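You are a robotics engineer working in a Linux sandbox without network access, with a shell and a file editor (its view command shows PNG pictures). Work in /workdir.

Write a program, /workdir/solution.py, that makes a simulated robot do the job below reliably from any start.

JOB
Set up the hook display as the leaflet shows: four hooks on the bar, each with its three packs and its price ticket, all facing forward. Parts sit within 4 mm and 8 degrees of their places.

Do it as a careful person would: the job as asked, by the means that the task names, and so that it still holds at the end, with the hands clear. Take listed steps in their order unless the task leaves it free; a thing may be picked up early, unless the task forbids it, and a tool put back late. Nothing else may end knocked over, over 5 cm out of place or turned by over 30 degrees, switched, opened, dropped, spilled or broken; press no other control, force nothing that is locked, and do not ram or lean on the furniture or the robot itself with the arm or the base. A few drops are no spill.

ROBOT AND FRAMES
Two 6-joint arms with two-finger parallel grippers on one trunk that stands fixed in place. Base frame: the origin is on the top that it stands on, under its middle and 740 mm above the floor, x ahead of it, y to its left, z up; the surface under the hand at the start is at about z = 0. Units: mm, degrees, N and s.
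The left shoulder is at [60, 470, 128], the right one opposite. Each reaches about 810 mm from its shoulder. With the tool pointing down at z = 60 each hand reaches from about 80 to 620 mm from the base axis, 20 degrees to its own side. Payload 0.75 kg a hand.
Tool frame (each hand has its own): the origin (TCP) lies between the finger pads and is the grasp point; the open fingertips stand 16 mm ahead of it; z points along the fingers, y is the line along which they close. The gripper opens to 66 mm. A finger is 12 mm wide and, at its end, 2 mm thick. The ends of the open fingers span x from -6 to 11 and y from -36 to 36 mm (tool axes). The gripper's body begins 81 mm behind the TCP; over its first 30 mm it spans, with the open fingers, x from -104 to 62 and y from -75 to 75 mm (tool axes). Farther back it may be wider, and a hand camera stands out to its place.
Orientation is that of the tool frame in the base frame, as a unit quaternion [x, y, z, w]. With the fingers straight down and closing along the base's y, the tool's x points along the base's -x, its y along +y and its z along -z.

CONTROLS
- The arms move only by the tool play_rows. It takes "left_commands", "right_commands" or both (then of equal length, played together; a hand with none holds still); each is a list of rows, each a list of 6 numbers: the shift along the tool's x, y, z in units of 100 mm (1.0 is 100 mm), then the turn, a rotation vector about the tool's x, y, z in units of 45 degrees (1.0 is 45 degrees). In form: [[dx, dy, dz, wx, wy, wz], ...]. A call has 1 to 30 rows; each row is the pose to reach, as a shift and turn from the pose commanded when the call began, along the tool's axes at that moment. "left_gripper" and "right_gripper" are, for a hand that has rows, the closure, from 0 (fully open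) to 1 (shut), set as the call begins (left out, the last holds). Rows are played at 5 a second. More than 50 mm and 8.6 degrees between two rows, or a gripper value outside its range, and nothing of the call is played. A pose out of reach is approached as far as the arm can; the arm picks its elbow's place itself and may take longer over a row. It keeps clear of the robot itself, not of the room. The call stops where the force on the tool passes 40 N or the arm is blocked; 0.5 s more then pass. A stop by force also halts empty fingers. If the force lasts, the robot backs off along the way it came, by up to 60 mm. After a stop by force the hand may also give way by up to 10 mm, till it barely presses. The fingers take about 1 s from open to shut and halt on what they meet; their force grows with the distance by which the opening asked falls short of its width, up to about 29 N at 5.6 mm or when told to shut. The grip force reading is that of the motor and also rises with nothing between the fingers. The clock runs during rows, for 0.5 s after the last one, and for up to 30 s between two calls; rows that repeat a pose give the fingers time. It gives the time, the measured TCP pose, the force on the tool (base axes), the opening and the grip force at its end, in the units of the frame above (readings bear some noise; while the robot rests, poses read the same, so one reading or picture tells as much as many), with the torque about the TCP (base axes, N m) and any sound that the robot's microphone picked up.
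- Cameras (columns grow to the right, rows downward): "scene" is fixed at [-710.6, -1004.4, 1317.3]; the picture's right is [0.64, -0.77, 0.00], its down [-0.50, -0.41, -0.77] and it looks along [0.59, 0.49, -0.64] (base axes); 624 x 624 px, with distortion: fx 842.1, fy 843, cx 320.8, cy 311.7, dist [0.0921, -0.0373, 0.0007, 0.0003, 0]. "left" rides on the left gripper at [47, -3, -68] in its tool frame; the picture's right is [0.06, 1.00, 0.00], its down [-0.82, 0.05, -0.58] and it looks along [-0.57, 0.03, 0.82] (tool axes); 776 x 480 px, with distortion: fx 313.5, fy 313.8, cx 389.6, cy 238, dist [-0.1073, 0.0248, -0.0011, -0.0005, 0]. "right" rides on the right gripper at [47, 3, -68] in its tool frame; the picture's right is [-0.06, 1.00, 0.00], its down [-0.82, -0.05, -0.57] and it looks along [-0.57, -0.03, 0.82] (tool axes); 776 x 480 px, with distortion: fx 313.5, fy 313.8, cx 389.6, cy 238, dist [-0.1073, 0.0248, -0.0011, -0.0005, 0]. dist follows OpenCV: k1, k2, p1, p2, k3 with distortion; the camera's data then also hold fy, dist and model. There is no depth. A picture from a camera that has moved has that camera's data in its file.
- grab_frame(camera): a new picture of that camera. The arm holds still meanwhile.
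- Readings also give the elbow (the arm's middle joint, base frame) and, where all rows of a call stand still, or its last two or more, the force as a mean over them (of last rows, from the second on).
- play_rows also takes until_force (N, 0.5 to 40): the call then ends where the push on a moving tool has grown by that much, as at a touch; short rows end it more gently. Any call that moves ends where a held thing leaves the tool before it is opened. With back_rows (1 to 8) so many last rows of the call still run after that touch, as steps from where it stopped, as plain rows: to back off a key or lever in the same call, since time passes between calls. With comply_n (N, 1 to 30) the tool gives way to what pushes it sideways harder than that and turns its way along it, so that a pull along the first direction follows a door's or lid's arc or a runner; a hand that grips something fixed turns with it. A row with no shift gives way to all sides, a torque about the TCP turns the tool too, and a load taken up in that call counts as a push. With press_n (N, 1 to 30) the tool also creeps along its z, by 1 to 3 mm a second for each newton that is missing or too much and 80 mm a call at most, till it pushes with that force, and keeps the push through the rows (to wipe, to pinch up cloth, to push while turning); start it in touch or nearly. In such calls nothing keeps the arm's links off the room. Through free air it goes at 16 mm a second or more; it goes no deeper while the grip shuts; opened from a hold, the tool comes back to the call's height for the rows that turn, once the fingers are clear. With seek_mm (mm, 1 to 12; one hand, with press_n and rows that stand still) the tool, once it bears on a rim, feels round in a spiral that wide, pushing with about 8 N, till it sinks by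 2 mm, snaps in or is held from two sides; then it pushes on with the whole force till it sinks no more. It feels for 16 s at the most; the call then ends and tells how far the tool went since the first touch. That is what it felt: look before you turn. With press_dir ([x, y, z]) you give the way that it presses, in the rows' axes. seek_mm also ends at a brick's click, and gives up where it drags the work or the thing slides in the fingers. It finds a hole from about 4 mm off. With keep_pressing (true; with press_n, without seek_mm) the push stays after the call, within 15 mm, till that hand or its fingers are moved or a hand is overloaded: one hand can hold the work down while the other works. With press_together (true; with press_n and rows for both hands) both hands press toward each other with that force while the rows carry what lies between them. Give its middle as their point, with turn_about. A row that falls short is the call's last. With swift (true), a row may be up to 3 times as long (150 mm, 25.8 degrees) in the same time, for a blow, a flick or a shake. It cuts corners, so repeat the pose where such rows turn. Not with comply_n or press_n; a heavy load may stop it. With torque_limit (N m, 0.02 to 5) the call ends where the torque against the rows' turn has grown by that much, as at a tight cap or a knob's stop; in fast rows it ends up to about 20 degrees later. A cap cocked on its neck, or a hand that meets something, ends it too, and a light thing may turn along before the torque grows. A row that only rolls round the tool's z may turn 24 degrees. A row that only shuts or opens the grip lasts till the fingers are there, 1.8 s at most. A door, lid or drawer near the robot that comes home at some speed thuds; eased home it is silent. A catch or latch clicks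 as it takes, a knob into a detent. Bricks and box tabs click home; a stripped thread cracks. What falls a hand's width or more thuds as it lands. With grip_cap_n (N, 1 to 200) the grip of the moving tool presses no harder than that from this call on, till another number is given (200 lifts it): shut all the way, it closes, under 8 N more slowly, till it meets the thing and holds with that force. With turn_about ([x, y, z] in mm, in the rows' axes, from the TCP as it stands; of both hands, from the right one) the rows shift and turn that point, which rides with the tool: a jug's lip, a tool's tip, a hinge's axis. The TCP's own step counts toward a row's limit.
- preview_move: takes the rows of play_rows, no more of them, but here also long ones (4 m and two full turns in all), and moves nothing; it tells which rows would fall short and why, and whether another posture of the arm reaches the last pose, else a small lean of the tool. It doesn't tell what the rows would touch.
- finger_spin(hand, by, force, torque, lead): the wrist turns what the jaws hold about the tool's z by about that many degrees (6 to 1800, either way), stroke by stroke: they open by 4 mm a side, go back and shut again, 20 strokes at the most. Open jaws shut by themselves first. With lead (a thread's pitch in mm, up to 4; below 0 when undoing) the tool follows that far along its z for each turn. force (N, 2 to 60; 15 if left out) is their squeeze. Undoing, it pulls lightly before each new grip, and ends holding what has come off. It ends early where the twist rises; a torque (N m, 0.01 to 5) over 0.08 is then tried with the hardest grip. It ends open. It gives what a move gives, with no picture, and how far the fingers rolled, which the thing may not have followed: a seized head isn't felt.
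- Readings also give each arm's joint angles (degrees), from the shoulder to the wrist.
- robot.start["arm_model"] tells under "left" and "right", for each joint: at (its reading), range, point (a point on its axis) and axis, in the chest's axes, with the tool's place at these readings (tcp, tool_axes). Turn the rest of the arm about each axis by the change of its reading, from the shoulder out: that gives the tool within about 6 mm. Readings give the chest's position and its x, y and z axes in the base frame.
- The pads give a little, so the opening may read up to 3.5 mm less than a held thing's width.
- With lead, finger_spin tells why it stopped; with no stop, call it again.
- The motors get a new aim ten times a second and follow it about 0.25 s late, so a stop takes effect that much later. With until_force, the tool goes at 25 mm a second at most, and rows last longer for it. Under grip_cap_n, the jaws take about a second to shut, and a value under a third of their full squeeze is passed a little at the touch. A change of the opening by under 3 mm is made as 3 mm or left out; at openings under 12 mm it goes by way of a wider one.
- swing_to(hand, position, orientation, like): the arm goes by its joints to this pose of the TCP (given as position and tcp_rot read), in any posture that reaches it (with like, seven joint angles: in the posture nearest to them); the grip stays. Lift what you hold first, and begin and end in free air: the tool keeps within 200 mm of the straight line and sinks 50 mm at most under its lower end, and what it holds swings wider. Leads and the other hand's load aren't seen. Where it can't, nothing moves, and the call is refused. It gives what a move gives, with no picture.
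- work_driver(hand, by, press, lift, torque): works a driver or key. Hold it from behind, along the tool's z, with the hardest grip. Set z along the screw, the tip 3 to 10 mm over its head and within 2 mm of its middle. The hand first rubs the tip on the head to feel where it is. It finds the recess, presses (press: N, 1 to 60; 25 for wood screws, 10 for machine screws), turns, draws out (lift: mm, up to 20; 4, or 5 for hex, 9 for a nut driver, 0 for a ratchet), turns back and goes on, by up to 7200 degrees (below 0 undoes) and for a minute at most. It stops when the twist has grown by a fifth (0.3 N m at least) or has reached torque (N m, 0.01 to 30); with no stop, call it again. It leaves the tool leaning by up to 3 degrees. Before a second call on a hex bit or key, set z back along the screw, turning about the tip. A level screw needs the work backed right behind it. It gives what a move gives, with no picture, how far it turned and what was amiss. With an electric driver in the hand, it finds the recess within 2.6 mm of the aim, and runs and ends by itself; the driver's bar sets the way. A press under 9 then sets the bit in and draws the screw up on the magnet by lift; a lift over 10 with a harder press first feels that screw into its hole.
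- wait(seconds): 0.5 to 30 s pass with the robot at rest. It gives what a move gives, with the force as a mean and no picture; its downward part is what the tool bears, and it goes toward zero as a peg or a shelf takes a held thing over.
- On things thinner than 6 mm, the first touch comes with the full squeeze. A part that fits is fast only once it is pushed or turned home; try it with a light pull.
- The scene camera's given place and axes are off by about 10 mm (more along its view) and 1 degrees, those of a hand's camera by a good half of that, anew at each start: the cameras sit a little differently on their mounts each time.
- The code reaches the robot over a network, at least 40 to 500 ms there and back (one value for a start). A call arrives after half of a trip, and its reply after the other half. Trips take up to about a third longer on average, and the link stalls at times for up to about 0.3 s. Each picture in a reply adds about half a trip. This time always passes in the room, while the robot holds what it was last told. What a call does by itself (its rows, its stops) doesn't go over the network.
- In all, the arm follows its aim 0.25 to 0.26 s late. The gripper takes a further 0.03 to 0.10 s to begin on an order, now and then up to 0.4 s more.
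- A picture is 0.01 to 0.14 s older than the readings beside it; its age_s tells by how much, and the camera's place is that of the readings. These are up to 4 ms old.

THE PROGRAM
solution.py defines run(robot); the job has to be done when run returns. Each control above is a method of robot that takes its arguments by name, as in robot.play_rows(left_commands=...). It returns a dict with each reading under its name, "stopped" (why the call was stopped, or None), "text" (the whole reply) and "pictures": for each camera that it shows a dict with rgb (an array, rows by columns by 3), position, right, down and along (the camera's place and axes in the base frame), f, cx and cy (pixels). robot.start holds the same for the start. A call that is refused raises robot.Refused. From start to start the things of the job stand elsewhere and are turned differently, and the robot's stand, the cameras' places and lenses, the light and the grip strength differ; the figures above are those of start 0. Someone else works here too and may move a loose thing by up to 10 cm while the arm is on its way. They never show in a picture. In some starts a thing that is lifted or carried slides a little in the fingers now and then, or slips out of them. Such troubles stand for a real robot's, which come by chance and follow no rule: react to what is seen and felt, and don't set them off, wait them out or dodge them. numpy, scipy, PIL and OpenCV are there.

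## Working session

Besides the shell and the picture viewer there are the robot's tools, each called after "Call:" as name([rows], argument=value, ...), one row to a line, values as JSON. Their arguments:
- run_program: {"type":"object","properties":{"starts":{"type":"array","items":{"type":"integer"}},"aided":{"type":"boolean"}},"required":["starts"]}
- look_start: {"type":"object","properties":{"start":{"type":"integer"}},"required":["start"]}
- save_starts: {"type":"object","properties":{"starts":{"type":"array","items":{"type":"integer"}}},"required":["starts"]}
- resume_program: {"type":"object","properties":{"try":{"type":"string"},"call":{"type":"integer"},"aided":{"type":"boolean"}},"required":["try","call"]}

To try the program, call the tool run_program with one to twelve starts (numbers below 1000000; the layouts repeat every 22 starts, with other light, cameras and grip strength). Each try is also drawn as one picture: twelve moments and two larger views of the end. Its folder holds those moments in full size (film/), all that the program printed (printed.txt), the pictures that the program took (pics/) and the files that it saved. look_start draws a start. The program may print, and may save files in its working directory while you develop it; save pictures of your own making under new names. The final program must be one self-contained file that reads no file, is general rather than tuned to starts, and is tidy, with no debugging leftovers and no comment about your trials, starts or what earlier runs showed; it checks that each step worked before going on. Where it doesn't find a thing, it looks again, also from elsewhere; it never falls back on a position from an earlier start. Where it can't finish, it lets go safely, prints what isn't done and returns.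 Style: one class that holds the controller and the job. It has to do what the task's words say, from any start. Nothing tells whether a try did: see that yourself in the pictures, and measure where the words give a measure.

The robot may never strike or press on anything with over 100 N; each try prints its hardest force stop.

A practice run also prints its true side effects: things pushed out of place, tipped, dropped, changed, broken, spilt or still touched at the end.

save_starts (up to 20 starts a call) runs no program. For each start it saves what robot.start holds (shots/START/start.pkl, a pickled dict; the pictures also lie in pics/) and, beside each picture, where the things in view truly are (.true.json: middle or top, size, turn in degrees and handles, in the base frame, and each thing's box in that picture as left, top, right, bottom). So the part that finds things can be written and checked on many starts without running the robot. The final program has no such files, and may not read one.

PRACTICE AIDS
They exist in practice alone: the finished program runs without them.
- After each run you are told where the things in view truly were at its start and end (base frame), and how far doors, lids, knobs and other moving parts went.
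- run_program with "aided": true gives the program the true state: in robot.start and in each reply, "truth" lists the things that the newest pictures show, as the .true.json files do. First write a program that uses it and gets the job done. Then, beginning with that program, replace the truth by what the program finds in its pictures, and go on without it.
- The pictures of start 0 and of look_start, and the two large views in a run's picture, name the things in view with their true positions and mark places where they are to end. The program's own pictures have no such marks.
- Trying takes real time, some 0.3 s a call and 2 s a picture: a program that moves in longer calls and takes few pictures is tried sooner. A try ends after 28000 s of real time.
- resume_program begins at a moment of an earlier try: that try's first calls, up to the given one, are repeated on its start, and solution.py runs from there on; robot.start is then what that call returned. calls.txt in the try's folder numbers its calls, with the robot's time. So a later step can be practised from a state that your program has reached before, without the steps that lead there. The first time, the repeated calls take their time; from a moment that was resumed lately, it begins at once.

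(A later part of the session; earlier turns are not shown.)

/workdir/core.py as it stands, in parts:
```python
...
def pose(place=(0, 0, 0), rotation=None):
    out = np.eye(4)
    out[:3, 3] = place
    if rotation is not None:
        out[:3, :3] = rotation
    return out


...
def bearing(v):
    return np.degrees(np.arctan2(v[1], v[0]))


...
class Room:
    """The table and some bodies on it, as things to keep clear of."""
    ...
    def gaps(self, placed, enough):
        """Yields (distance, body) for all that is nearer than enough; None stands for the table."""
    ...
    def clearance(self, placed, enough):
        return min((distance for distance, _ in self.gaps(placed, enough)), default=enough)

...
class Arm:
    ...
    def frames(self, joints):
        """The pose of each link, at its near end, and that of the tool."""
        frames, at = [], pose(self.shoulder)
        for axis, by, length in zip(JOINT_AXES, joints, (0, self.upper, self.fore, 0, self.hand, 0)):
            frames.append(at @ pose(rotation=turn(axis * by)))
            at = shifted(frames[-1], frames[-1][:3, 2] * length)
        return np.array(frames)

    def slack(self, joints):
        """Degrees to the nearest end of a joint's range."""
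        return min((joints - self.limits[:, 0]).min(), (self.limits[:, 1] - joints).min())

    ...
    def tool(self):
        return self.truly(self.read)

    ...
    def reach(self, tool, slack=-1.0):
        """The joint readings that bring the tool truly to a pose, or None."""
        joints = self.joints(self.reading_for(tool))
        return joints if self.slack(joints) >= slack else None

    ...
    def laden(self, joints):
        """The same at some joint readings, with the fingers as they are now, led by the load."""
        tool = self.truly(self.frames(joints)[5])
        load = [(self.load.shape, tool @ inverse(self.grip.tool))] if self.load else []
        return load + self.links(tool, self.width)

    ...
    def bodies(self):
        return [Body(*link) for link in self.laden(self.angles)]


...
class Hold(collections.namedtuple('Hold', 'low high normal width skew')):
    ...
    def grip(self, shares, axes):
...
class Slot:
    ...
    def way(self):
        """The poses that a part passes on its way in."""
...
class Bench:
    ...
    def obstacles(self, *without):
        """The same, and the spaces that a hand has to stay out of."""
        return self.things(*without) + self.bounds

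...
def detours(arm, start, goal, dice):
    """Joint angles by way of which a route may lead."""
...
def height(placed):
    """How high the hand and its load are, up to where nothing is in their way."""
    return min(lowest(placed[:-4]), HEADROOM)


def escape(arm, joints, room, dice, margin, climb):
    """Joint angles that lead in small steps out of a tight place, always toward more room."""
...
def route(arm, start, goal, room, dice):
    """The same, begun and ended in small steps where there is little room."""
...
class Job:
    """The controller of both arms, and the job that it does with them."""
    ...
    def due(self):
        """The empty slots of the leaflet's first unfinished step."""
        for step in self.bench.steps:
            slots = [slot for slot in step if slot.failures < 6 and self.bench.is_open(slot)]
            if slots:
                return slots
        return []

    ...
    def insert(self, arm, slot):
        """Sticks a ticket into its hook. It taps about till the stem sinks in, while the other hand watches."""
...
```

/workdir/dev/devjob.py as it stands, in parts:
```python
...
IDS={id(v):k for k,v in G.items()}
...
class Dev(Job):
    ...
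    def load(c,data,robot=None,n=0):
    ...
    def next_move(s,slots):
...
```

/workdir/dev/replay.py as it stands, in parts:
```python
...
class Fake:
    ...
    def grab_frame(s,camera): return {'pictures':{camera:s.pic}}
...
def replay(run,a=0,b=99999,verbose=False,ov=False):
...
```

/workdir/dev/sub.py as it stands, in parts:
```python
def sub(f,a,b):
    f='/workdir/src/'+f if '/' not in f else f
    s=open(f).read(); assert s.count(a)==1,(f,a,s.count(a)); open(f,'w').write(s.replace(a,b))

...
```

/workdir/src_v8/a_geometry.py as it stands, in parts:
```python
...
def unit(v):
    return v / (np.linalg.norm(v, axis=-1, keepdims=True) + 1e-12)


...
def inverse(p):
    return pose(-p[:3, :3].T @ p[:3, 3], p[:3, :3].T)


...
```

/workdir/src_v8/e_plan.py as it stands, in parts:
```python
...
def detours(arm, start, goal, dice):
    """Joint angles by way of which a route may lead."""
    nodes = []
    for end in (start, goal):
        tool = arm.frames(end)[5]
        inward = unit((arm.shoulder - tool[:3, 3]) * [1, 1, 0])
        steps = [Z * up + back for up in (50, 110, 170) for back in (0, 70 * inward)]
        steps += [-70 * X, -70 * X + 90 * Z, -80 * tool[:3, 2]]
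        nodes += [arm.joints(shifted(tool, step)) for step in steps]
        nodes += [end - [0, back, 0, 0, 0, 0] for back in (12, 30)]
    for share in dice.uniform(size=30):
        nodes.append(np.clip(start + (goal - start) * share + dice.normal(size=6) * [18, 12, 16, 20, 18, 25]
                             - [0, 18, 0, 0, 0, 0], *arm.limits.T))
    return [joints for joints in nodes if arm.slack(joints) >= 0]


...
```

View /workdir/tmp/m.jpg

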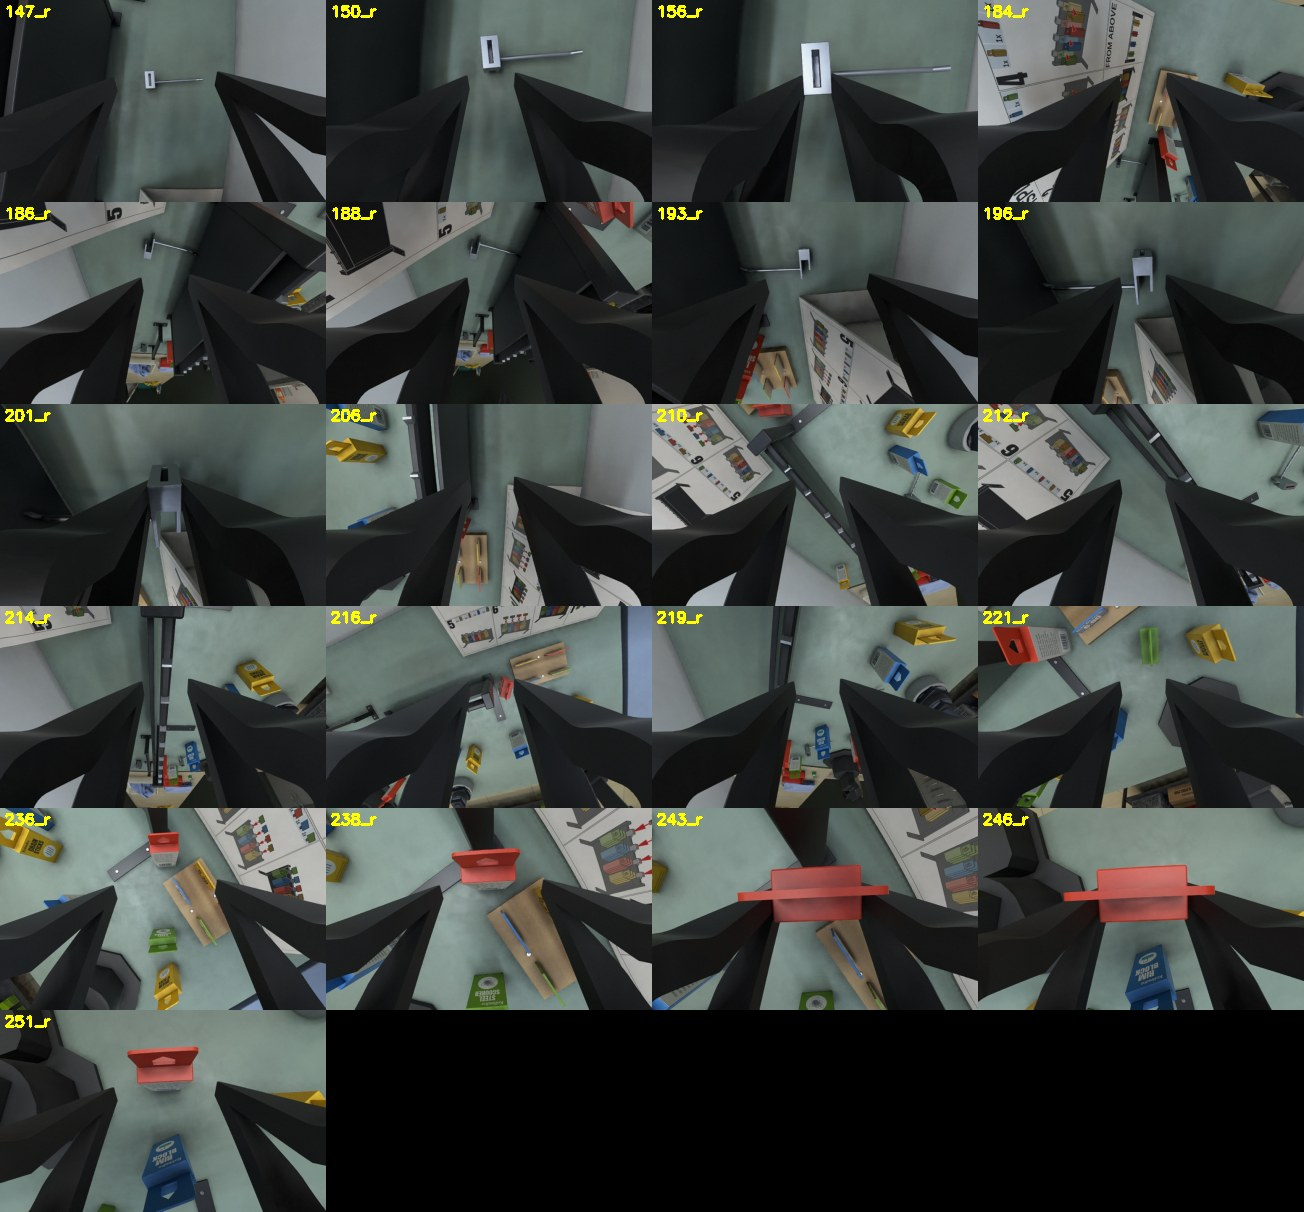

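```bash
cd /workdir && python - <<'E'
import cv2,numpy as np,glob,json
run='runs/042_start138/pics/'
# pictures whose camera is behind the panel and sees (420,-200,10)
out=[]
for f in sorted(glob.glob(run+'*.json'),key=lambda f:int(f.split('/')[-1].split('_')[0])):
    n=int(f.split('/')[-1].split('_')[0]); p=json.load(open(f))
    if n<204 or 'scene' in f: continue
    d=np.array([420,-200,10])-p['position']; z=d@p['along']
    if p['position'][0]>410 and z>50:
        u,v=389+313*d@p['right']/z,238+313*d@p['down']/z
        if 20<u<756 and 20<v<460: out.append((n,f,u,v,np.linalg.norm(d)))
print([(o[0],int(o[4])) for o in out])
ims=[]
for n,f,u,v,r in out[:20]:
    im=cv2.copyMakeBorder(cv2.imread(f[:-4]+'png'),110,110,110,110,0)[int(v):int(v)+220,int(u):int(u)+220]
    im=cv2.resize((255*(im/255)**0.6).astype(np.uint8),None,fx=1.2,fy=1.2); cv2.putText(im,str(n),(4,16),0,.5,(0,255,255),2); ims.append(im)
while len(ims)%5: ims.append(ims[0]*0)
cv2.imwrite('tmp/m.jpg',np.vstack([np.hstack(ims[k:k+5]) for k in range(0,len(ims),5)]))
E
```

```text
[(206, 331), (216, 439), (281, 794), (284, 742), (286, 748), (291, 711), (393, 418), (508, 349), (527, 788), (536, 405), (538, 347), (554, 341), (557, 368), (562, 699), (611, 555), (617, 313), (635, 314), (638, 449), (657, 545), (675, 668), (678, 754), (701, 356), (744, 788), (751, 283), (762, 277), (783, 592), (809, 329), (1220, 841), (1238, 365), (1267, 347), (1269, 327), (1292, 555), (1297, 385)]
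```

View /workdir/tmp/m.jpg

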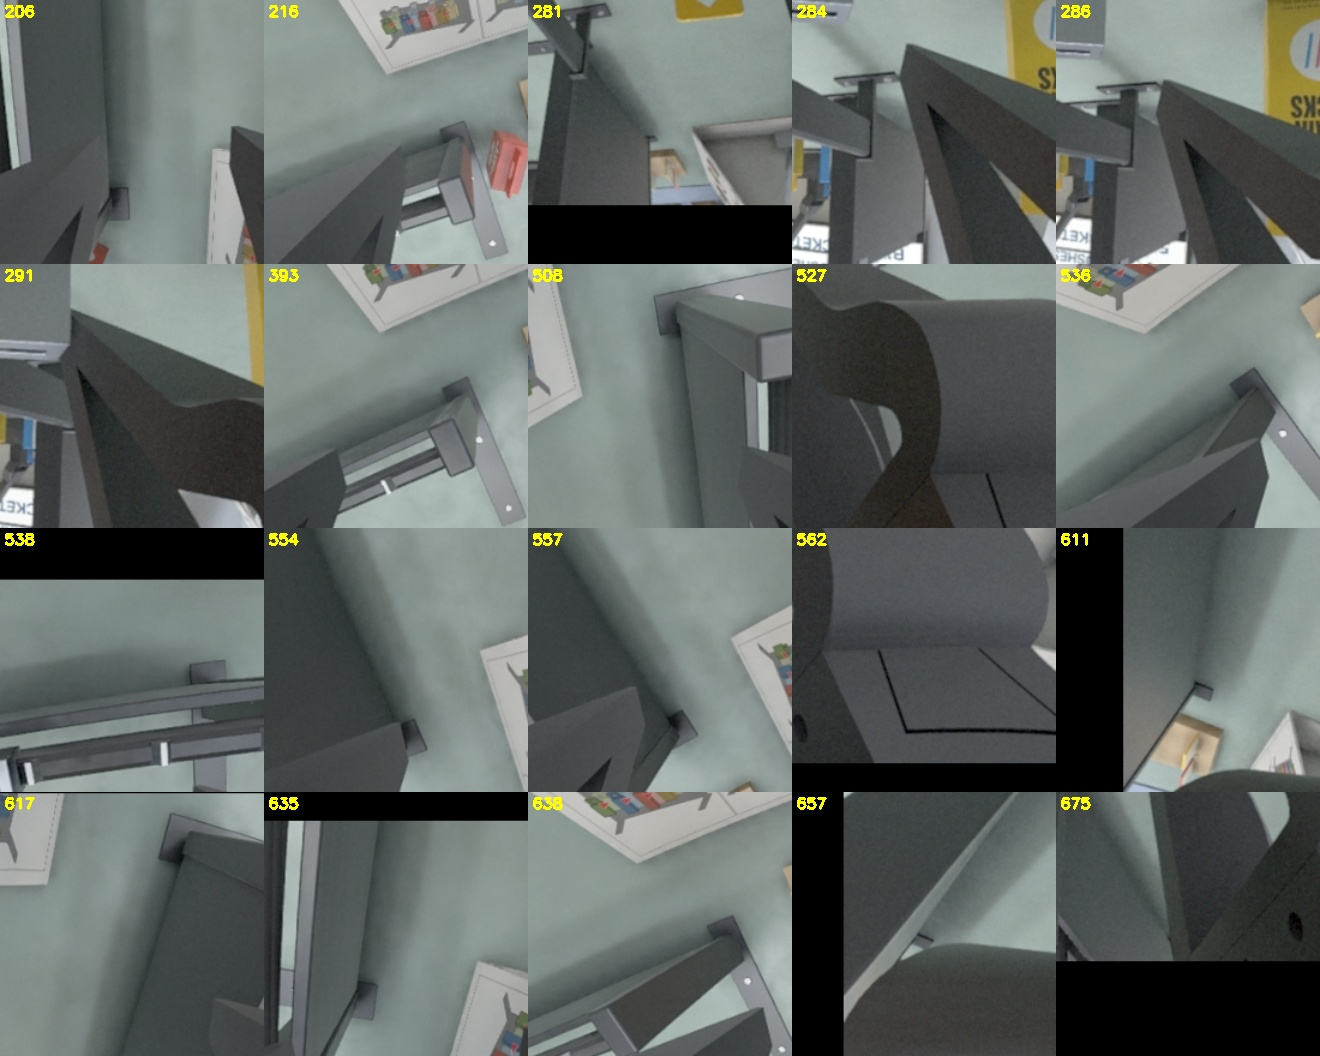

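```bash
cd /workdir && python - <<'E'
import cv2,numpy as np,glob,json
run='runs/042_start138/'
for n in ('196_right','201_right','206_right'): print(json.load(open(run+'pics/'+n+'.json'))['position'])
ims=[cv2.resize(cv2.imread(run+'film/'+f),None,fx=1.1,fy=1.1) for f in ('03_297s.png','11_3535s.png')]
cv2.imwrite('tmp/m.png',np.hstack(ims))
out=[]
for f in sorted(glob.glob(run+'pics/*.json'),key=lambda f:int(f.split('/')[-1].split('_')[0])):
    n=int(f.split('/')[-1].split('_')[0]); p=json.load(open(f))
    if n<204 or 'scene' in f: continue
    d=np.array([580,-300,10])-p['position']; z=d@p['along']
    if p['position'][1]>-260 and p['position'][0]>380 and z>50:
        u,v=389+313*d@p['right']/z,238+313*d@p['down']/z
        if 20<u<756 and 20<v<460: out.append((n,f,u,v,np.linalg.norm(d)))
print([(o[0],int(o[4])) for o in out])
ims=[]
for n,f,u,v,r in sorted(out,key=lambda o:o[4])[:15]:
    im=cv2.copyMakeBorder(cv2.imread(f[:-4]+'png'),110,110,110,110,0)[int(v):int(v)+220,int(u):int(u)+220]
    im=cv2.resize((255*(im/255)**0.7).astype(np.uint8),None,fx=1.2,fy=1.2); cv2.putText(im,str(n),(4,16),0,.5,(0,255,255),2); ims.append(im)
while len(ims)%5: ims.append(ims[0]*0)
cv2.imwrite('tmp/m.jpg',np.vstack([np.hstack(ims[k:k+5]) for k in range(0,len(ims),5)]))
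E
sed -n 160,178p runs/042_start138/calls.txt
```

```text
[522.6, -96.8, 143.2]
[520.2, -99.1, 117.5]
[458.5, -176.3, 338.6]
[(206, 371), (212, 365), (281, 873), (284, 831), (286, 836), (291, 802), (301, 766), (358, 398), (412, 490), (418, 477), (429, 480), (487, 931), (489, 862), (527, 889), (529, 1059), (540, 449), (554, 339), (557, 369), (568, 836), (605, 538), (611, 648), (635, 366), (642, 385), (657, 659), (675, 748), (678, 834), (723, 396), (744, 889), (751, 291), (762, 264), (772, 317), (792, 306), (809, 398), (858, 781), (1093, 449), (1099, 439), (1108, 426), (1112, 458), (1129, 480), (1134, 469), (1148, 459), (1152, 480), (1218, 837), (1220, 944), (1269, 350), (1283, 723), (1285, 800), (1297, 391)]
160 414.1 s play_rows
161 418.9 s play_rows
162 421.4 s play_rows
163 421.5 s grab_frame
164 423.0 s play_rows
165 424.5 s play_rows
166 424.6 s grab_frame
167 426.7 s play_rows
168 427.5 s play_rows
169 428.7 s play_rows
170 430.0 s play_rows
171 430.1 s grab_frame
172 434.0 s play_rows
173 436.1 s wait
174 438.2 s play_rows
175 440.7 s play_rows
176 440.8 s grab_frame
177 450.8 s play_rows
178 451.6 s play_rows
```

View /workdir/tmp/m.jpg

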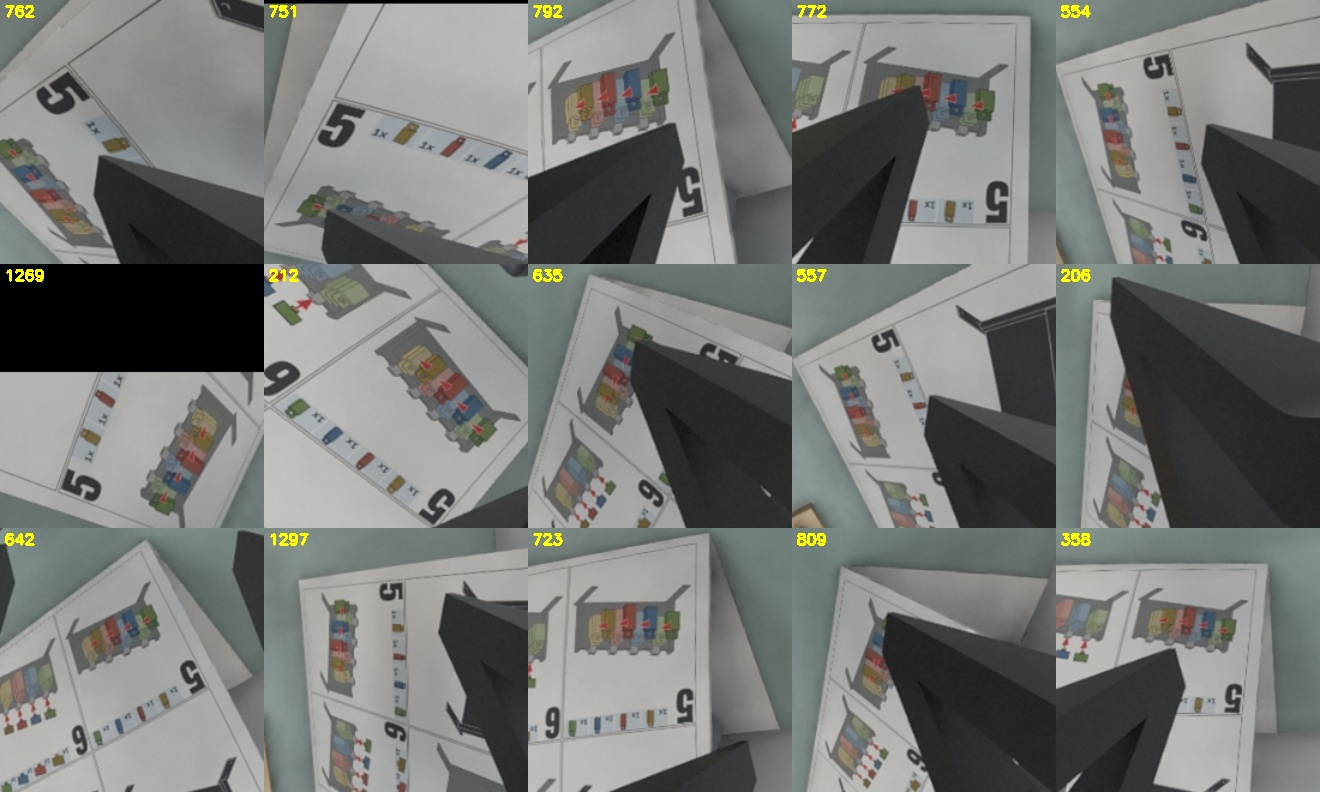

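View /workdir/tmp/m.png

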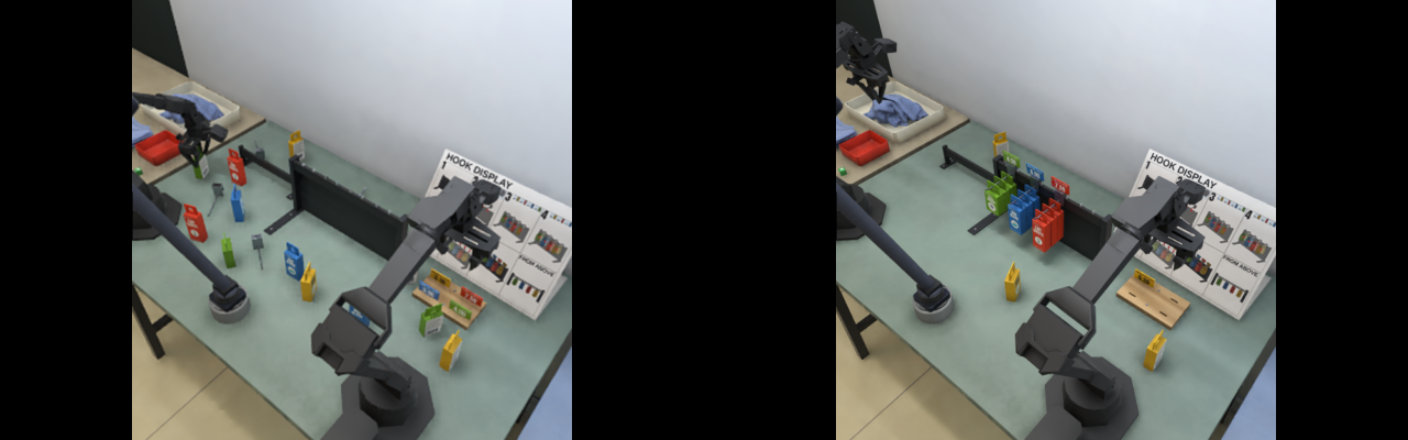

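```bash
cd /workdir && cat > solution.py <<'E'
def run(robot):
    s=robot.start
    print(s['text'][:900])
    for cam in ('scene','right','left'):
        r=robot.grab_frame(camera=cam)
        print(cam,[(t['name'],t['centre'],t.get('tilt')) for t in r['truth'] if 'hook' in t['name']])
    print(robot.wait(seconds=2)['text'][-300:])
    r=robot.grab_frame(camera='scene')
    print([(t['name'],t['centre'],t.get('tilt')) for t in r['truth'] if 'hook' in t['name']])
E
```

```text
(no output)
```

Call:
resume_program(try="042_start138", call=172, aided=true)

```text
start 138: the program ran to its end; ended at 437 s after 5 calls; force stops 0; side effects: none; picture: runs/043_start138/film.png
truly, at the start (base frame, mm): display hook middle [516.0, 462.0, 23.0], turned 149.0 degrees; green price ticket middle [362.0, -478.0, 27.0], turned -90.0 degrees; scourer pack middle [279.0, -442.0, 52.0], turned 153.0 degrees; scourer pack middle [305.0, 64.0, 52.0], turned 78.0 degrees; scourer pack middle [339.0, -35.0, 52.0], turned 60.0 degrees; display hook middle [166.0, 69.0, 23.0], turned -35.0 degrees; blue price ticket middle [362.0, -382.0, 27.0], turned -90.0 degrees; rim block pack middle [190.0, -50.0, 62.0], turned -87.0 degrees; rim block pack middle [486.0, -130.0, 62.0], turned -76.0 degrees; rim block pack middle [246.0, 249.0, 62.0], turned 44.0 degrees; display hook middle [542.0, 14.0, 23.0], turned 100.0 degrees; red price ticket middle [418.0, -478.0, 27.0], turned -90.0 degrees; lint sheet pack middle [374.0, -306.0, 67.0], turned 149.0 degrees; lint sheet pack middle [107.0, 271.0, 67.0], turned -72.0 degrees; lint sheet pack middle [358.0, 381.0, 67.0], turned -83.0 degrees; display hook middle [582.0, 157.0, 23.0], turned 177.0 degrees
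truly, at the end (base frame, mm): display hook middle [516.0, 462.0, 23.0], turned 149.0 degrees; green price ticket middle [362.0, -478.0, 27.0], turned -90.0 degrees; scourer pack middle [279.0, -442.0, 52.0], turned 153.0 degrees; scourer pack middle [303.0, 504.0, 52.0], turned -153.0 degrees; scourer pack middle [106.0, 128.0, 52.0], turned -124.0 degrees; display hook middle [166.0, 69.0, 23.0], turned -35.0 degrees; blue price ticket middle [362.0, -382.0, 27.0], turned -90.0 degrees; rim block pack middle [190.0, -50.0, 62.0], turned -87.0 degrees; rim block pack middle [177.0, -294.0, 62.0], turned -81.0 degrees; rim block pack middle [246.0, 249.0, 62.0], turned 44.0 degrees; red price ticket middle [418.0, -478.0, 27.0], turned -90.0 degrees; lint sheet pack middle [374.0, -306.0, 67.0], turned 149.0 degrees; lint sheet pack middle [107.0, 271.0, 67.0], turned -72.0 degrees; lint sheet pack middle [358.0, 381.0, 67.0], turned -83.0 degrees; display hook middle [230.0, 354.0, 16.0], turned -58.0 degrees; yellow price ticket middle [418.0, -382.0, 27.0], turned -90.0 degrees
t: 434.0
left_position: [260.2, 480.8, 328.4]
left_tcp_rot: [0.003, 0.996, 0.001, 0.085]
left_contact_force: [1.1, -0.2, 0.6]
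left_wrist_torque: [0.01, 0.02, -0.01]
left_gripper_width: 65.7
left_gripper_force: 0.1
left_joint angles: [-3.6, -32.6, 0.0, 100.6, 0.6, 102.3, -3.9]
left_elbow: [-51.1, 463.0, 413.0]
right_position: [535.4, -126.9, 349.7]
right_tcp_rot: [0.737, 0.547, 0.375, 0.132]
right_contact_force: [-3.8, -3.6, -3.0]
right_wrist_torque: [0.03, -0.06, -0.03]
right_gripper_width: 0.0
right_gripper_force: 26.1
right_joint angles: [41.7, 22.4, 0.0, 47.4, -19.2, 67.2, 149.0]
right_elbow: [186.0, -357.0, 383.0]
right joints allow a turn about the tool's z of: [20.0, -320.0]
chest position: [0.1, 0.0, 127.9]
chest axes: [[1.0, 0.0, 0.0], [0.0, 1.0, 0.0], [0.0, 0.0, 1.0]]
heard: thud
stopped in row 11 (right hand): the held thing left the tool; the commanded pose is now the measured
scene [('display hook', [516.0, 462.0, 23.0], 0), ('display hook', [166.0, 69.0, 23.0], 0), ('display hook', [670.0, -343.0, 13.0], 90), ('display hook', [230.0, 354.0, 16.0], 9)]
right [('display hook', [516.0, 462.0, 23.0], 0), ('display hook', [166.0, 69.0, 23.0], 0), ('display hook', [670.0, -343.0, 13.0], 90), ('display hook', [230.0, 354.0, 16.0], 9)]
left [('display hook', [516.0, 462.0, 23.0], 0), ('display hook', [166.0, 69.0, 23.0], 0), ('display hook', [230.0, 354.0, 16.0], 9)]
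3.29, -3.85]
right_wrist_torque: [0.04, -0.04, 0.0]
right_gripper_width: 0.0
right_gripper_force: 26.0
right_joint angles: [41.7, 22.4, 0.0, 47.4, -19.2, 67.2, 149.0]
right_elbow: [186.0, -357.0, 383.0]
chest position: [0.1, 0.0, 127.9]
chest axes: [[1.0, 0.0, 0.0], [0.0, 1.0, 0.0], [0.0, 0.0, 1.0]]
[('display hook', [516.0, 462.0, 23.0], 0), ('display hook', [166.0, 69.0, 23.0], 0), ('display hook', [230.0, 354.0, 16.0], 9)]
```

```bash
cd /workdir && cp core.py solution.py; cat dev/mc.py; cat dev/ev.sh dev/lg.sh; W=220 dev/lg.sh 041_start213 283 312; ls runs/041_start213/st | grep -v look | tr '\n' ' '
```

```text
# mc.py kind n : can the planner get a dropped part at random places?
from devjob import *
import replay
from plot import plot
s=Dev.load('runs/026_start11/st/0766.pkl'); s.robot=replay.Fake(); B=s.bench; rng=np.random.default_rng(int(sys.argv[1]))
k=TICKETS['red']; room=Room(B.things()); n=0
while n<30:
    c=B.origin+np.r_[rng.normal((-20,-340),(90,110)),0]
    at=B.floor(c)@pose(c,turn(Z*rng.uniform(0,360)))@k.rests[rng.choice([0,0,0,2,3])]@(HALF_TURN if rng.random()<.5 else np.eye(4))
    if any(b for d,b in room.gaps([(k.shape,shifted(at,Z*3))],0)) or not B.on_table(c): continue
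    n+=1; p=Part(k,at); p.doubt_left=0; B.parts.append(p); t=time.process_time()
    m=Job.next_move(s,[B.steps[4][2]]); B.parts.remove(p)
    if not(m and m.part is p and (m.stations[0].slot or m.stations[0].taking)) or time.process_time()-t>20: print(p.middle-B.origin,'long axis %.0f'%bearing(at[:3,1]),at[2,:3].round(),m and (m.arm.name,str(m.part.kind),round(m.cost,1),bool(m.stations[0].taking)),'%.0fs'%(time.process_time()-t),flush=True)
#!/bin/bash
# ev.sh run [from] [to] : events
grep -E "MOVE|SETBACK|REPLY|CORRECT|Error|ready" /workdir/runs/$1/log.txt | grep -v "None ..stops so far[^]]*N.]" | awk -v a=${2:-0} -v b=${3:-99999} '{n=substr($1,2)+0} n>=a&&n<=b' | sed -E 's/ r[0-9]+ c[0-9]+//; s/ +/ /g; s/\[ /[/g; s/\(the readings.*//; s/; the commanded.*//; s/approach/a/; s/closing/c/; s/([0-9]{2})\.[0-9]?/\1/g' | cut -c1-${W:-150}
#!/bin/bash
# lg.sh run from to : full log
awk -v a=$2 -v b=$3 '/^\[/{n=substr($1,2)+0} n>=a&&n<=b' /workdir/runs/$1/log.txt | grep -v "None ..stops so far[^]]*N.]" | sed -E 's/ t[0-9]+ r[0-9]+ c[0-9]+//; s/ +/ /g; s/\[ /[/g; s/ \]/]/g; s/ unseen=0//' | cut -c1-${W:-170}
[284] look left 0.3s loc=1 [-0.3 0.1 0.1 -0. -0.1 -0.] unseen=28
[284] PUT hook [386.2 22.2 196.5] err [0.6 -0.4 -1.5 -0. -1.5 1.] seen True | true display hook [385.0, 30.0, 198.0] yaw -90.0 tilt 0
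[284] MOVE left hook [495.5 312.7 22.9] -> [235.2 141.8 31.2] cost 3.6 approach [-0.2 0. -1.] closing [-0. -1. -0.] plan 1.0s
[287] look left 0.3s loc=1 [-0. -0. -0.4 0.1 0.1 0.] unseen=28
[290] look left 0.2s loc=1 [0.4 0.7 -0.4 -0.1 0.1 -0.] unseen=28
[291] settle(1.6) [1. 0.9 0. 0.5 -0.2 -0.1] -> [1. 0.9 0. 0.5 -0.2 -0.1] in 0 F=[0.4 -0.5 1.6]
[294] look left 0.4s loc=1 [0.7 -0.2 0. 0. 0.3 -0.1] unseen=28 inhand=[-0.4 0.1 -0.2 -0.3 0.8 -0.6] w=29.7
[294] took hook w 29.7
[294] SETBACK the left arm finds no clear route
[294] Setback: the left arm finds no clear route.
[294] MOVE left hook [496.1 312.9 45.8] -> [237.2 171.1 31.2] cost 3.0 approach [-0.2 0. -1.] closing [-0. -1. -0.] plan 0.6s
[294] SETBACK the left arm finds no clear route
[294] Setback: the left arm finds no clear route.
[294] MOVE left hook [496.1 312.9 45.8] -> [229.1 196.5 31.2] cost 3.0 approach [-0.2 0. -1.] closing [-0. -1. -0.] plan 0.6s
[294] SETBACK the left arm finds no clear route
[294] Setback: the left arm finds no clear route.
[294] MOVE left hook [496.1 312.9 45.8] -> [225.7 171.2 31.2] cost 3.0 approach [-0.2 0. -1.] closing [-0. -1. -0.] plan 0.7s
[294] SETBACK the left arm finds no clear route
[294] Setback: the left arm finds no clear route.
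[294] MOVE left hook [496.1 312.9 45.8] -> [201.9 221.3 31.2] cost 3.2 approach [-0.2 0. -1.] closing [-0. -1. -0.] plan 0.5s
[299] look left 0.4s loc=1 [-0.8 -0.2 -0.7 -0.1 0. 0.] unseen=28 inhand=[0.4 0. -0.4 0.3 -0.5 0.3] w=29.7
[300] settle(2.5) [-0.1 -0.5 -0.2 0. -0.1 0.1] -> [-0.1 -0.5 -0.2 0. -0.1 0.1] in 0 F=[0.5 -0.9 1.]
[300] carry to [201.9 221.3 37.2] miss [-0.1 -0.5 -0.2] F=[0.5 -0.9 1.]
[301] lower to [201.9 221.3 29.7] +0 miss [-0.2 -0.4 0.4] F=[0.4 0. 2.8]
[304] look left 0.3s loc=1 [0.1 -0.4 -0.9 -0.1 -0.1 0.1] unseen=28
[304] PUT hook [206.4 172.7 14.7] err [0.3 0. -2. -0.5 -0.2 -0.3] seen True | true display hook [206.0, 180.0, 16.0] yaw 5.0 tilt 9
[304] MOVE left hook [206.4 172.7 14.7] -> [194.2 195. 31.2] cost 6.9 approach [0.2 0. -1.] closing [-0. -1. -0.] plan 1.5s
[307] look left 0.3s loc=1 [-0.4 -0.7 1.2 0.3 0.1 0.] unseen=28
[310] look left 0.2s loc=0 unseen=28
[311] settle(1.6) [0. 0.6 -0.2 0.1 0. -0.1] -> [0. 0.6 -0.2 0.1 0. -0.1] in 0 F=[-0.1 -0.5 1.6]
0010.pkl 0059.pkl 0067.pkl 0081.pkl 0091.pkl 0100.pkl 0113.pkl 0121.pkl 0138.pkl 0150.pkl 0197.pkl 0206.pkl 0219.pkl 0233.pkl 0243.pkl 0257.pkl 0267.pkl 0284.pkl 0294.pkl 0304.pkl 0314.pkl 0321.pkl 0332.pkl 0345.pkl 0354.pkl 0364.pkl 0372.pkl 0381.pkl 0393.pkl 0403.pkl 0413.pkl 0425.pkl 0435.pkl 0447.pkl 0457.pkl 0467.pkl 0475.pkl 0485.pkl 0496.pkl 0508.pkl 0516.pkl 0529.pkl 0538.pkl 0551.pkl 0560.pkl 0568.pkl 0581.pkl 0592.pkl 0600.pkl 0608.pkl 0623.pkl 0635.pkl 0650.pkl 0668.pkl 0680.pkl 0698.pkl 0709.pkl 0722.pkl 0745.pkl 0757.pkl 0771.pkl 0790.pkl 
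```

```bash
cd /workdir && sed -n 150,279p src/a_geometry.py
```

```text
    def __init__(self, solids, spacing=1.0, may_graze=False):
        self.solids, self.spacing = solids, spacing
        self.may_graze = may_graze  # the table, or the top of another such shape where that is low
        self.corners = np.vstack([s.corners for s in solids])
        self.low, self.high = self.corners.min(0), self.corners.max(0)
        self.middle = (self.low + self.high) / 2
        self.radius = np.linalg.norm(self.high - self.middle)
        most = max(len(s.planes) for s in solids)
        self.planes = np.array([np.vstack([s.planes] + [s.planes[:1]] * (most - len(s.planes)))
                                for s in solids], np.float32)
        rows = []
        for solid in solids:
            for i, j, one, other, rounded in solid.edges:
                a, b = solid.corners[i], solid.corners[j]
                n = int(np.linalg.norm(b - a) / spacing + 0.63)
                if n:
                    fixed = np.r_[unit(b - a), solid.planes[one, :3], solid.planes[other, :3], rounded]
                    rows.append(np.c_[a + np.outer((np.arange(n) + 0.5) / n, b - a),
                                      np.tile(fixed, (n, 1))])
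        rows = np.vstack(rows)
        self.points, self.along = rows[:, :3], rows[:, 3:6]
        self.sides, self.rounded = rows[:, 6:12].reshape(-1, 2, 3), rows[:, 12] > 0
        self.rank = np.arange(len(rows)) * 0.6180339887 % 1
        filled = np.zeros(len(rows))
        across = np.cross(self.along, self.sides[:, 0])
        for a in (np.arange(24) + 0.5) * np.pi / 12:
            filled += self.distance(self.points + 0.1 * (np.cos(a) * self.sides[:, 0]
                                                         + np.sin(a) * across)) < 0
        self.real = np.where(self.rounded, filled < 13, (filled != 12) & (filled < 24))
        self.probes = np.vstack([self.corners, self.points[self.real & (self.rank * 4 < spacing)]])

    def skin(self, count):
        """About so many points spread over the surface, and their normals."""
        triangles = [(face[0], a - face[0], b - face[0], plane[:3]) for solid in self.solids
                     for face, plane in zip(solid.faces, solid.planes) for a, b in zip(face[1:], face[2:])]
        corner, u, v, normals = np.array(triangles).transpose(1, 0, 2)
        areas = np.cumsum(np.linalg.norm(np.cross(u, v), axis=1))
        k = np.searchsorted(areas, (np.arange(count) + 0.5) / count * areas[-1])
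        shares = np.outer(np.arange(count), [0.7548777, 0.5698403]) % 1
        shares = np.where(shares.sum(1, keepdims=True) > 1, 1 - shares, shares)
        points = corner[k] + u[k] * shares[:, :1] + v[k] * shares[:, 1:]
        outside = self.distance(points + 0.2 * normals[k]) > 0
        return points[outside], normals[k][outside]

    def distance(self, points):
        """A lower bound of the distance from the shape; below zero inside it."""
        points = np.asarray(points, np.float32)
        return (self.planes[:, :, :3] @ points.T + self.planes[:, :, 3:]).max(1).min(0)

    def hides(self, eye, points, margin):
        """Which points lie behind the shape, grown by a margin, as seen from the eye."""
        start = (self.planes[:, :, :3] @ eye.astype(np.float32) + self.planes[:, :, 3] - margin)[:, :, None]
        rate = self.planes[:, :, :3] @ (points - eye).astype(np.float32).T
        with np.errstate(divide='ignore', invalid='ignore'):
            at = -start / rate
        enter = np.where(rate < 0, at, 0).max(1)
        leave = np.where(rate >= 0, at, 1).min(1)
        return (np.maximum(enter, 0) < np.minimum(leave, 1)).any(0)


def gap(a, at_a, b, at_b, enough):
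    """A lower bound of the distance between two placed shapes, or enough if it is more."""
    relative = inverse(at_b) @ at_a
    for probes, shape in ((apply(relative, a.probes), b), (apply(inverse(relative), b.probes), a)):
        reach = max(enough, 0)
        near = ((probes > shape.low - reach) & (probes < shape.high + reach)).all(1)
        if near.any():
            enough = min(enough, float(shape.distance(probes[near]).min()))
    return enough


def grounded(shape, rotation):
    """The pose of a shape, so turned, that touches the table."""
    return pose(Z * -(shape.corners @ rotation[2]).min(), rotation)


def lowest(placed):
    """The height of the lowest corner of some (shape, pose) pairs."""
    return min((shape.corners @ at[2, :3]).min() + at[2, 3] for shape, at in placed)


class Body:
    """A shape at a pose. With a spread (mm and degrees, base axes) a fit may move it."""

    def __init__(self, shape, at):
        self.shape, self.pose = shape, at
        self.pivot = shape.middle
        self.anchor, self.spread = at, None

    @property
    def middle(self):
        return apply(self.pose, self.shape.middle)

    def loosen(self, spread, anchor=None):
        self.anchor = self.pose if anchor is None else anchor
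        self.spread = np.array(spread, float)
        return self


class Room:
    """The table and some bodies on it, as things to keep clear of."""

    def __init__(self, bodies, allowance=0):
        self.allowance = allowance  # how much of the margin in the shapes of an arm's links may be used up
        self.bodies = [(body.shape, body.pose, body) for body in bodies]
        corners = [apply(body.pose, body.shape.corners) for body in bodies]
        self.low = np.reshape([c.min(0) for c in corners], (-1, 3))
        self.high = np.reshape([c.max(0) for c in corners], (-1, 3))

    def gaps(self, placed, enough):
        """Yields (distance, body) for all that is nearer than enough; None stands for the table."""
        for shape, at in placed:
            corners = apply(at, shape.corners)
            low, high = corners.min(0), corners.max(0)
            height = 4 * low[2] + 6 if shape.may_graze else low[2]
            if height < enough:
                yield height, None
            for k in np.flatnonzero(((low - enough < self.high) & (high + enough > self.low)).all(1)):
                grazing = shape.may_graze and self.bodies[k][0].may_graze and low[2] < 22
                distance = gap(shape, shifted(at, Z * 6) if grazing else at, *self.bodies[k][:2], enough)
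                distance += self.allowance * (not shape.may_graze)
                if distance < enough:
                    yield distance, self.bodies[k][2]

    def clearance(self, placed, enough):
        return min((distance for distance, _ in self.gaps(placed, enough)), default=enough)

    def clear(self, placed, needed):
        return next(self.gaps(placed, needed), None) is None
```

```bash
cd /workdir && cat dev/plot.py | head -30; cat > dev/rt.py <<'E'
from devjob import *
import replay
s=Dev.load('runs/041_start213/st/0294.pkl'); s.robot=replay.Fake(); B=s.bench; arm=s.arms[0]
def nm(b): return 'table' if b is None else str(b.kind) if isinstance(b,Part) else IDS.get(id(b.shape))
room=Room(B.obstacles()+s.arms[1].bodies())
def show(j):
    P=arm.laden(j); print(arm.frames(j)[5][:3,3],j,'slack %.1f'%arm.slack(j),'h %.0f'%height(P),[(IDS.get(id(p[0])),nm(b),round(d)) for p in P for d,b in room.gaps([p],20)])
print(B.origin,arm.load.pose[:3,3],bearing(arm.load.pose[:3,0]))
show(arm.angles)
for climb in (0.05,0.1,0.3,0.3,0.3):
    out=escape(arm,arm.angles,room,s.dice,9+30*climb,climb); print(climb,len(out)); show(out[-1])
m=Job.next_move(s,s.due()); g=arm.reach(m.stations[0].way[0]@arm.grip.tool); show(g)
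for k in range(6):
    t=time.process_time(); r=route(arm,arm.angles,g,room,s.dice); print(r and len(r),time.process_time()-t)
E
python dev/rt.py
```

```text
from devjob import *
COL={'green':(0,170,0),'blue':(255,80,0),'red':(0,0,230),'yellow':(0,200,230),None:(90,90,90)}
def plot(B,title='',extra=()):
    S=.5; im=np.full((400,700,3),255,np.uint8)
    P=lambda p:np.c_[(700-p[:,1])*S,(760-p[:,0])*S]
    for b in [B.display]+B.fixed+B.parts+list(extra):
        c=COL[b.kind.colour] if isinstance(b,Part) else (230,230,230) if b is B.display else (170,150,150)
        for so in b.shape.solids:
            cv2.fillConvexPoly(im,cv2.convexHull((P(apply(b.pose,so.corners))*8).astype(np.int32)),c,shift=3)
        if isinstance(b,Part) and b.kind.name=='pack':
            q=P(apply(b.pose,[(0,0,0),(-30,0,0)])).astype(int); cv2.line(im,tuple(q[0]),tuple(q[1]),(0,0,0),1)
    cv2.putText(im,title,(5,15),0,.5,(0,0,0),1); return im
if __name__=='__main__':
    cv2.imwrite('tmp/m.png',grid([plot(Dev.load(f'runs/{r}/st/surveyed.pkl').bench,r) for r in sys.argv[1:]],2))
[436.2 -22.4  -0. ] [447.2 325.   53.6] 166.1140387178974
[445.8 328.6  76.5] [-21.5  20.4  98.    3.8  50.   -7.9] slack 36.0 h 24 [('gHOOK', 'frail', 4), ('F1', 'frail', 17)]
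0.05 2
[436.4 330.   67.3] [-22.3  19.6 101.2   5.2  47.3  -9.1] slack 33.3 h 14 [('gHOOK', 'table', 14), ('gHOOK', 'frail', 13)]
0.1 3
[433.1 333.   66.1] [-21.9  20.1 100.4   4.4  49.8 -11.9] slack 35.8 h 13 [('gHOOK', 'table', 13), ('gHOOK', 'frail', 16)]
0.3 13
[394.9 307.4  76.9] [-29.   20.7  96.8   6.6  63.3 -15.4] slack 49.3 h 19 [('gHOOK', 'table', 19), ('gHOOK', 'frail', 18)]
0.3 13
[389.8 319.8  82.7] [-26.2  20.8  95.5   3.4  68.2 -14.7] slack 46.8 h 19 [('gHOOK', 'table', 19), ('gHOOK', 'frail', 18)]
0.3 6
[424.6 338.5  70. ] [-20.4  21.1  97.7   1.3  57.1  -8.4] slack 43.1 h 17 [('gHOOK', 'table', 17), ('gHOOK', 'frail', 16)]
[188.1 166.4  91. ] [-68.2   9.8 107.9   2.1  59.    1.8] slack 45.0 h 40 []
30 5.323690967999999
32 2.9076099650000007
None 8.004309914000002
31 2.8190617610000004
None 8.330335454
None 8.240813867
```

```bash
cd /workdir && cat dev/sub.py && python - <<'E'
import sys; sys.path.insert(0,'dev')
from sub import *
sub('e_plan.py',"""        steps += [-70 * X, -70 * X + 90 * Z, -80 * tool[:3, 2]]
""","""        steps += [-70 * X, -70 * X + 90 * Z, -80 * tool[:3, 2]]
        if arm.load:  # which may have to be drawn out from under something
            out = unit((tool @ inverse(arm.grip.tool))[:3, 0] * [1, 1, 0])
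            steps += [out * far + Z * up for far in (60, 120) for up in (8, 130)]
""")
E
dev/build.sh; python dev/rt.py | tail -6; sed -n 20,50p src/a_geometry.py
```

```text
def sub(f,a,b):
    f='/workdir/src/'+f if '/' not in f else f
    s=open(f).read(); assert s.count(a)==1,(f,a,s.count(a)); open(f,'w').write(s.replace(a,b))

def block(f,start,end,new):
    f='/workdir/src/'+f if '/' not in f else f
    s=open(f).read(); assert s.count(start)==1,(start,s.count(start)); i=s.index(start); j=s.index(end,i+1) if end else len(s)
    open(f,'w').write(s[:i]+new+s[j:])
30 5.6406233850000005
32 2.9600738339999975
None 8.255199996999998
31 2.942737547
None 8.607385228999998
None 8.29266733

# ---------------------------------------------------------------------------------------- poses

def unit(v):
    return v / (np.linalg.norm(v, axis=-1, keepdims=True) + 1e-12)


def turn(vector):
    """Rotation matrix of a rotation vector in degrees."""
    return cv2.Rodrigues(np.radians(np.asarray(vector, float)))[0]


def turn_of(matrix):
    """Rotation vector of a rotation matrix, in degrees."""
    return Rotation.from_matrix(matrix[:3, :3]).as_rotvec(degrees=True)


def pose(place=(0, 0, 0), rotation=None):
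    out = np.eye(4)
    out[:3, 3] = place
    if rotation is not None:
        out[:3, :3] = rotation
    return out


def inverse(p):
    return pose(-p[:3, :3].T @ p[:3, 3], p[:3, :3].T)


def apply(p, points):
    return np.asarray(points, float) @ p[:3, :3].T + p[:3, 3]
```

```bash
cd /workdir && cat >> dev/rt.py <<'E'
for j in detours(arm,arm.angles,g,s.dice)[:15]: show(j)
print([(str(p.kind),p.middle) for p in B.parts if np.linalg.norm(p.middle-arm.load.middle)<250])
E
python dev/rt.py | tail -16
```

```text
[445.8 328.6 126.5] [-21.5  16.6  92.7   3.4  59.1  -7.2] slack 45.1 h 74 [('gHOOK', 'frail', 12)]
[380.  352.7 126.5] [-21.9   4.1 107.7   3.5  56.6  -7.7] slack 42.6 h 74 [('gHOOK', 'frail', 13)]
[445.8 328.6 186.5] [-21.5  13.9  84.3   3.1  70.1  -6.5] slack 44.9 h 134 []
[380.  352.7 186.5] [-21.9   1.   99.1   3.2  68.4  -7. ] slack 46.6 h 134 []
[445.8 328.6 246.5] [-21.5  13.4  73.5   2.9  81.5  -5.9] slack 33.5 h 150 []
[380.  352.7 246.5] [-21.9   0.1  88.4   3.   79.9  -6.3] slack 35.1 h 150 []
[375.8 328.6  76.5] [-26.3   9.7 112.1   5.3  47.  -13.8] slack 33.0 h 24 [('gHOOK', 'frail', 0), ('F1', 'blue pack', 9), ('F-1', 'blue pack', 19), ('gHAND', 'blue pack', 7)]
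[375.8 328.6 166.5] [-26.3   2.8 101.    4.3  64.9 -12. ] slack 50.1 h 114 []
[429.3 330.8 154.7] [-22.2  12.2  92.7   3.4  63.6  -7.6] slack 49.6 h 102 []
[387.8 344.1  84.5] [-22.8   9.6 110.4   4.2  48.5  -9.5] slack 34.5 h 32 [('gHOOK', 'frail', -5), ('F1', 'blue pack', 18), ('gHAND', 'blue pack', 13)]
[387.8 344.1 206.5] [-22.8   2.4  93.7   3.3  72.3  -7.7] slack 42.7 h 150 []
[329.9 359.7  84.5] [-24.6  -1.1 122.    4.8  47.7 -11.7] slack 33.7 h 32 [('gHOOK', 'blue pack', -13), ('F1', 'blue pack', -13), ('F-1', 'blue pack', 15), ('F-1', 'blue pack', 19)]
[329.9 359.7 206.5] [-24.6  -8.8 104.3   3.7  73.1  -9.6] slack 41.9 h 150 []
[447.4 328.  163. ] [-21.5   8.4  98.    3.8  50.   -7.9] slack 36.0 h 111 []
[418.6 339.3 288.8] [-21.5  -9.6  98.    3.8  50.   -7.9] slack 36.0 h 150 []
[('blue pack', array([341.5, 377.6,  61.4])), ('blue pack', array([307.8, 273.9,  63.9])), ('hook', array([496.1, 312.9,  45.8]))]
```

```bash
cd /workdir && cp src_v8/e_plan.py src/ && dev/build.sh && head -8 dev/rt.py > dev/rt2.py && cat >> dev/rt2.py <<'E'
for climb in (0.3,0.6,1.0):
  for k in range(5):
    out=escape(arm,arm.angles,room,s.dice,18,climb); print(climb,len(out),'minclear %.1f'%min(room.clearance(arm.laden(j),20) for j in out[1:]),end=' '); show(out[-1])
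E
python dev/rt2.py
```

```text
[436.2 -22.4  -0. ] [447.2 325.   53.6] 166.1140387178974
0.3 12 minclear 12.9 [391.5 325.3  76.5] [-27.2  19.5  98.6   7.4  63.7 -27.3] slack 49.7 h 19 [('gHOOK', 'table', 19), ('gHOOK', 'frail', 17)]
0.3 12 minclear 13.6 [399.3 300.3  72. ] [-27.4  19.7  99.2   1.8  57.2 -25.5] slack 43.2 h 19 [('gHOOK', 'table', 19), ('gHOOK', 'frail', 17), ('gHAND', 'blue pack', 20)]
0.3 9 minclear 12.5 [426.  340.2  69.5] [-19.3  21.6  97.1  -0.5  57.7   3.3] slack 43.7 h 17 [('gHOOK', 'table', 17), ('gHOOK', 'frail', 16)]
0.3 24 minclear 13.8 [373.1 296.2 223.4] [-27.1  12.7  78.   -3.5  91.9 -16.8] slack 23.1 h 150 []
0.3 17 minclear 10.8 [392.1 310.7  77.7] [-27.6  20.   97.5   4.1  63.3 -15.8] slack 49.3 h 19 [('gHOOK', 'table', 19), ('gHOOK', 'frail', 17)]
0.6 10 minclear 12.6 [416.  311.8  72.3] [-24.9  21.4  96.7   2.3  58.1   2.2] slack 44.1 h 19 [('gHOOK', 'table', 19), ('gHOOK', 'frail', 15)]
0.6 23 minclear 14.0 [361.8 300.4 201.3] [-32.6  12.1  83.3   5.6  89.6 -11.4] slack 25.4 h 138 []
0.6 10 minclear 13.2 [415.6 311.4  72.3] [-24.9  21.4  96.7   1.9  58.1   0.9] slack 44.1 h 19 [('gHOOK', 'table', 19), ('gHOOK', 'frail', 15)]
0.6 11 minclear 10.9 [395.5 305.6  76.6] [-28.6  20.2  97.6   5.3  61.7 -15.6] slack 47.7 h 20 [('gHOOK', 'frail', 16)]
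0.6 9 minclear 13.2 [412.9 305.2  72.3] [-25.2  21.4  96.7   0.5  58.1  -4.4] slack 44.1 h 19 [('gHOOK', 'table', 19), ('gHOOK', 'frail', 15)]
1.0 11 minclear 12.8 [404.6 301.6  74.2] [-28.5  20.9  97.1   5.4  59.4 -11.9] slack 45.4 h 20 [('gHOOK', 'frail', 15)]
1.0 9 minclear 12.2 [395.5 301.6  77.7] [-25.4  19.9  97.7  -2.7  61.  -12.4] slack 47.0 h 21 [('gHOOK', 'frail', 16)]
1.0 11 minclear 13.1 [399.8 316.   78.6] [-27.3  20.2  97.2   6.1  62.6  -5.1] slack 48.6 h 21 [('gHOOK', 'frail', 16)]
1.0 10 minclear 12.6 [418.  308.3  72.3] [-25.2  21.7  96.4   2.   57.7 -11.3] slack 43.7 h 20 [('gHOOK', 'table', 20), ('gHOOK', 'frail', 15)]
1.0 9 minclear 12.7 [413.8 308.7  71.8] [-24.2  21.4  96.8  -0.7  58.2   2. ] slack 44.2 h 19 [('gHOOK', 'table', 19), ('gHOOK', 'frail', 15), ('gHAND', 'blue pack', 20)]
```

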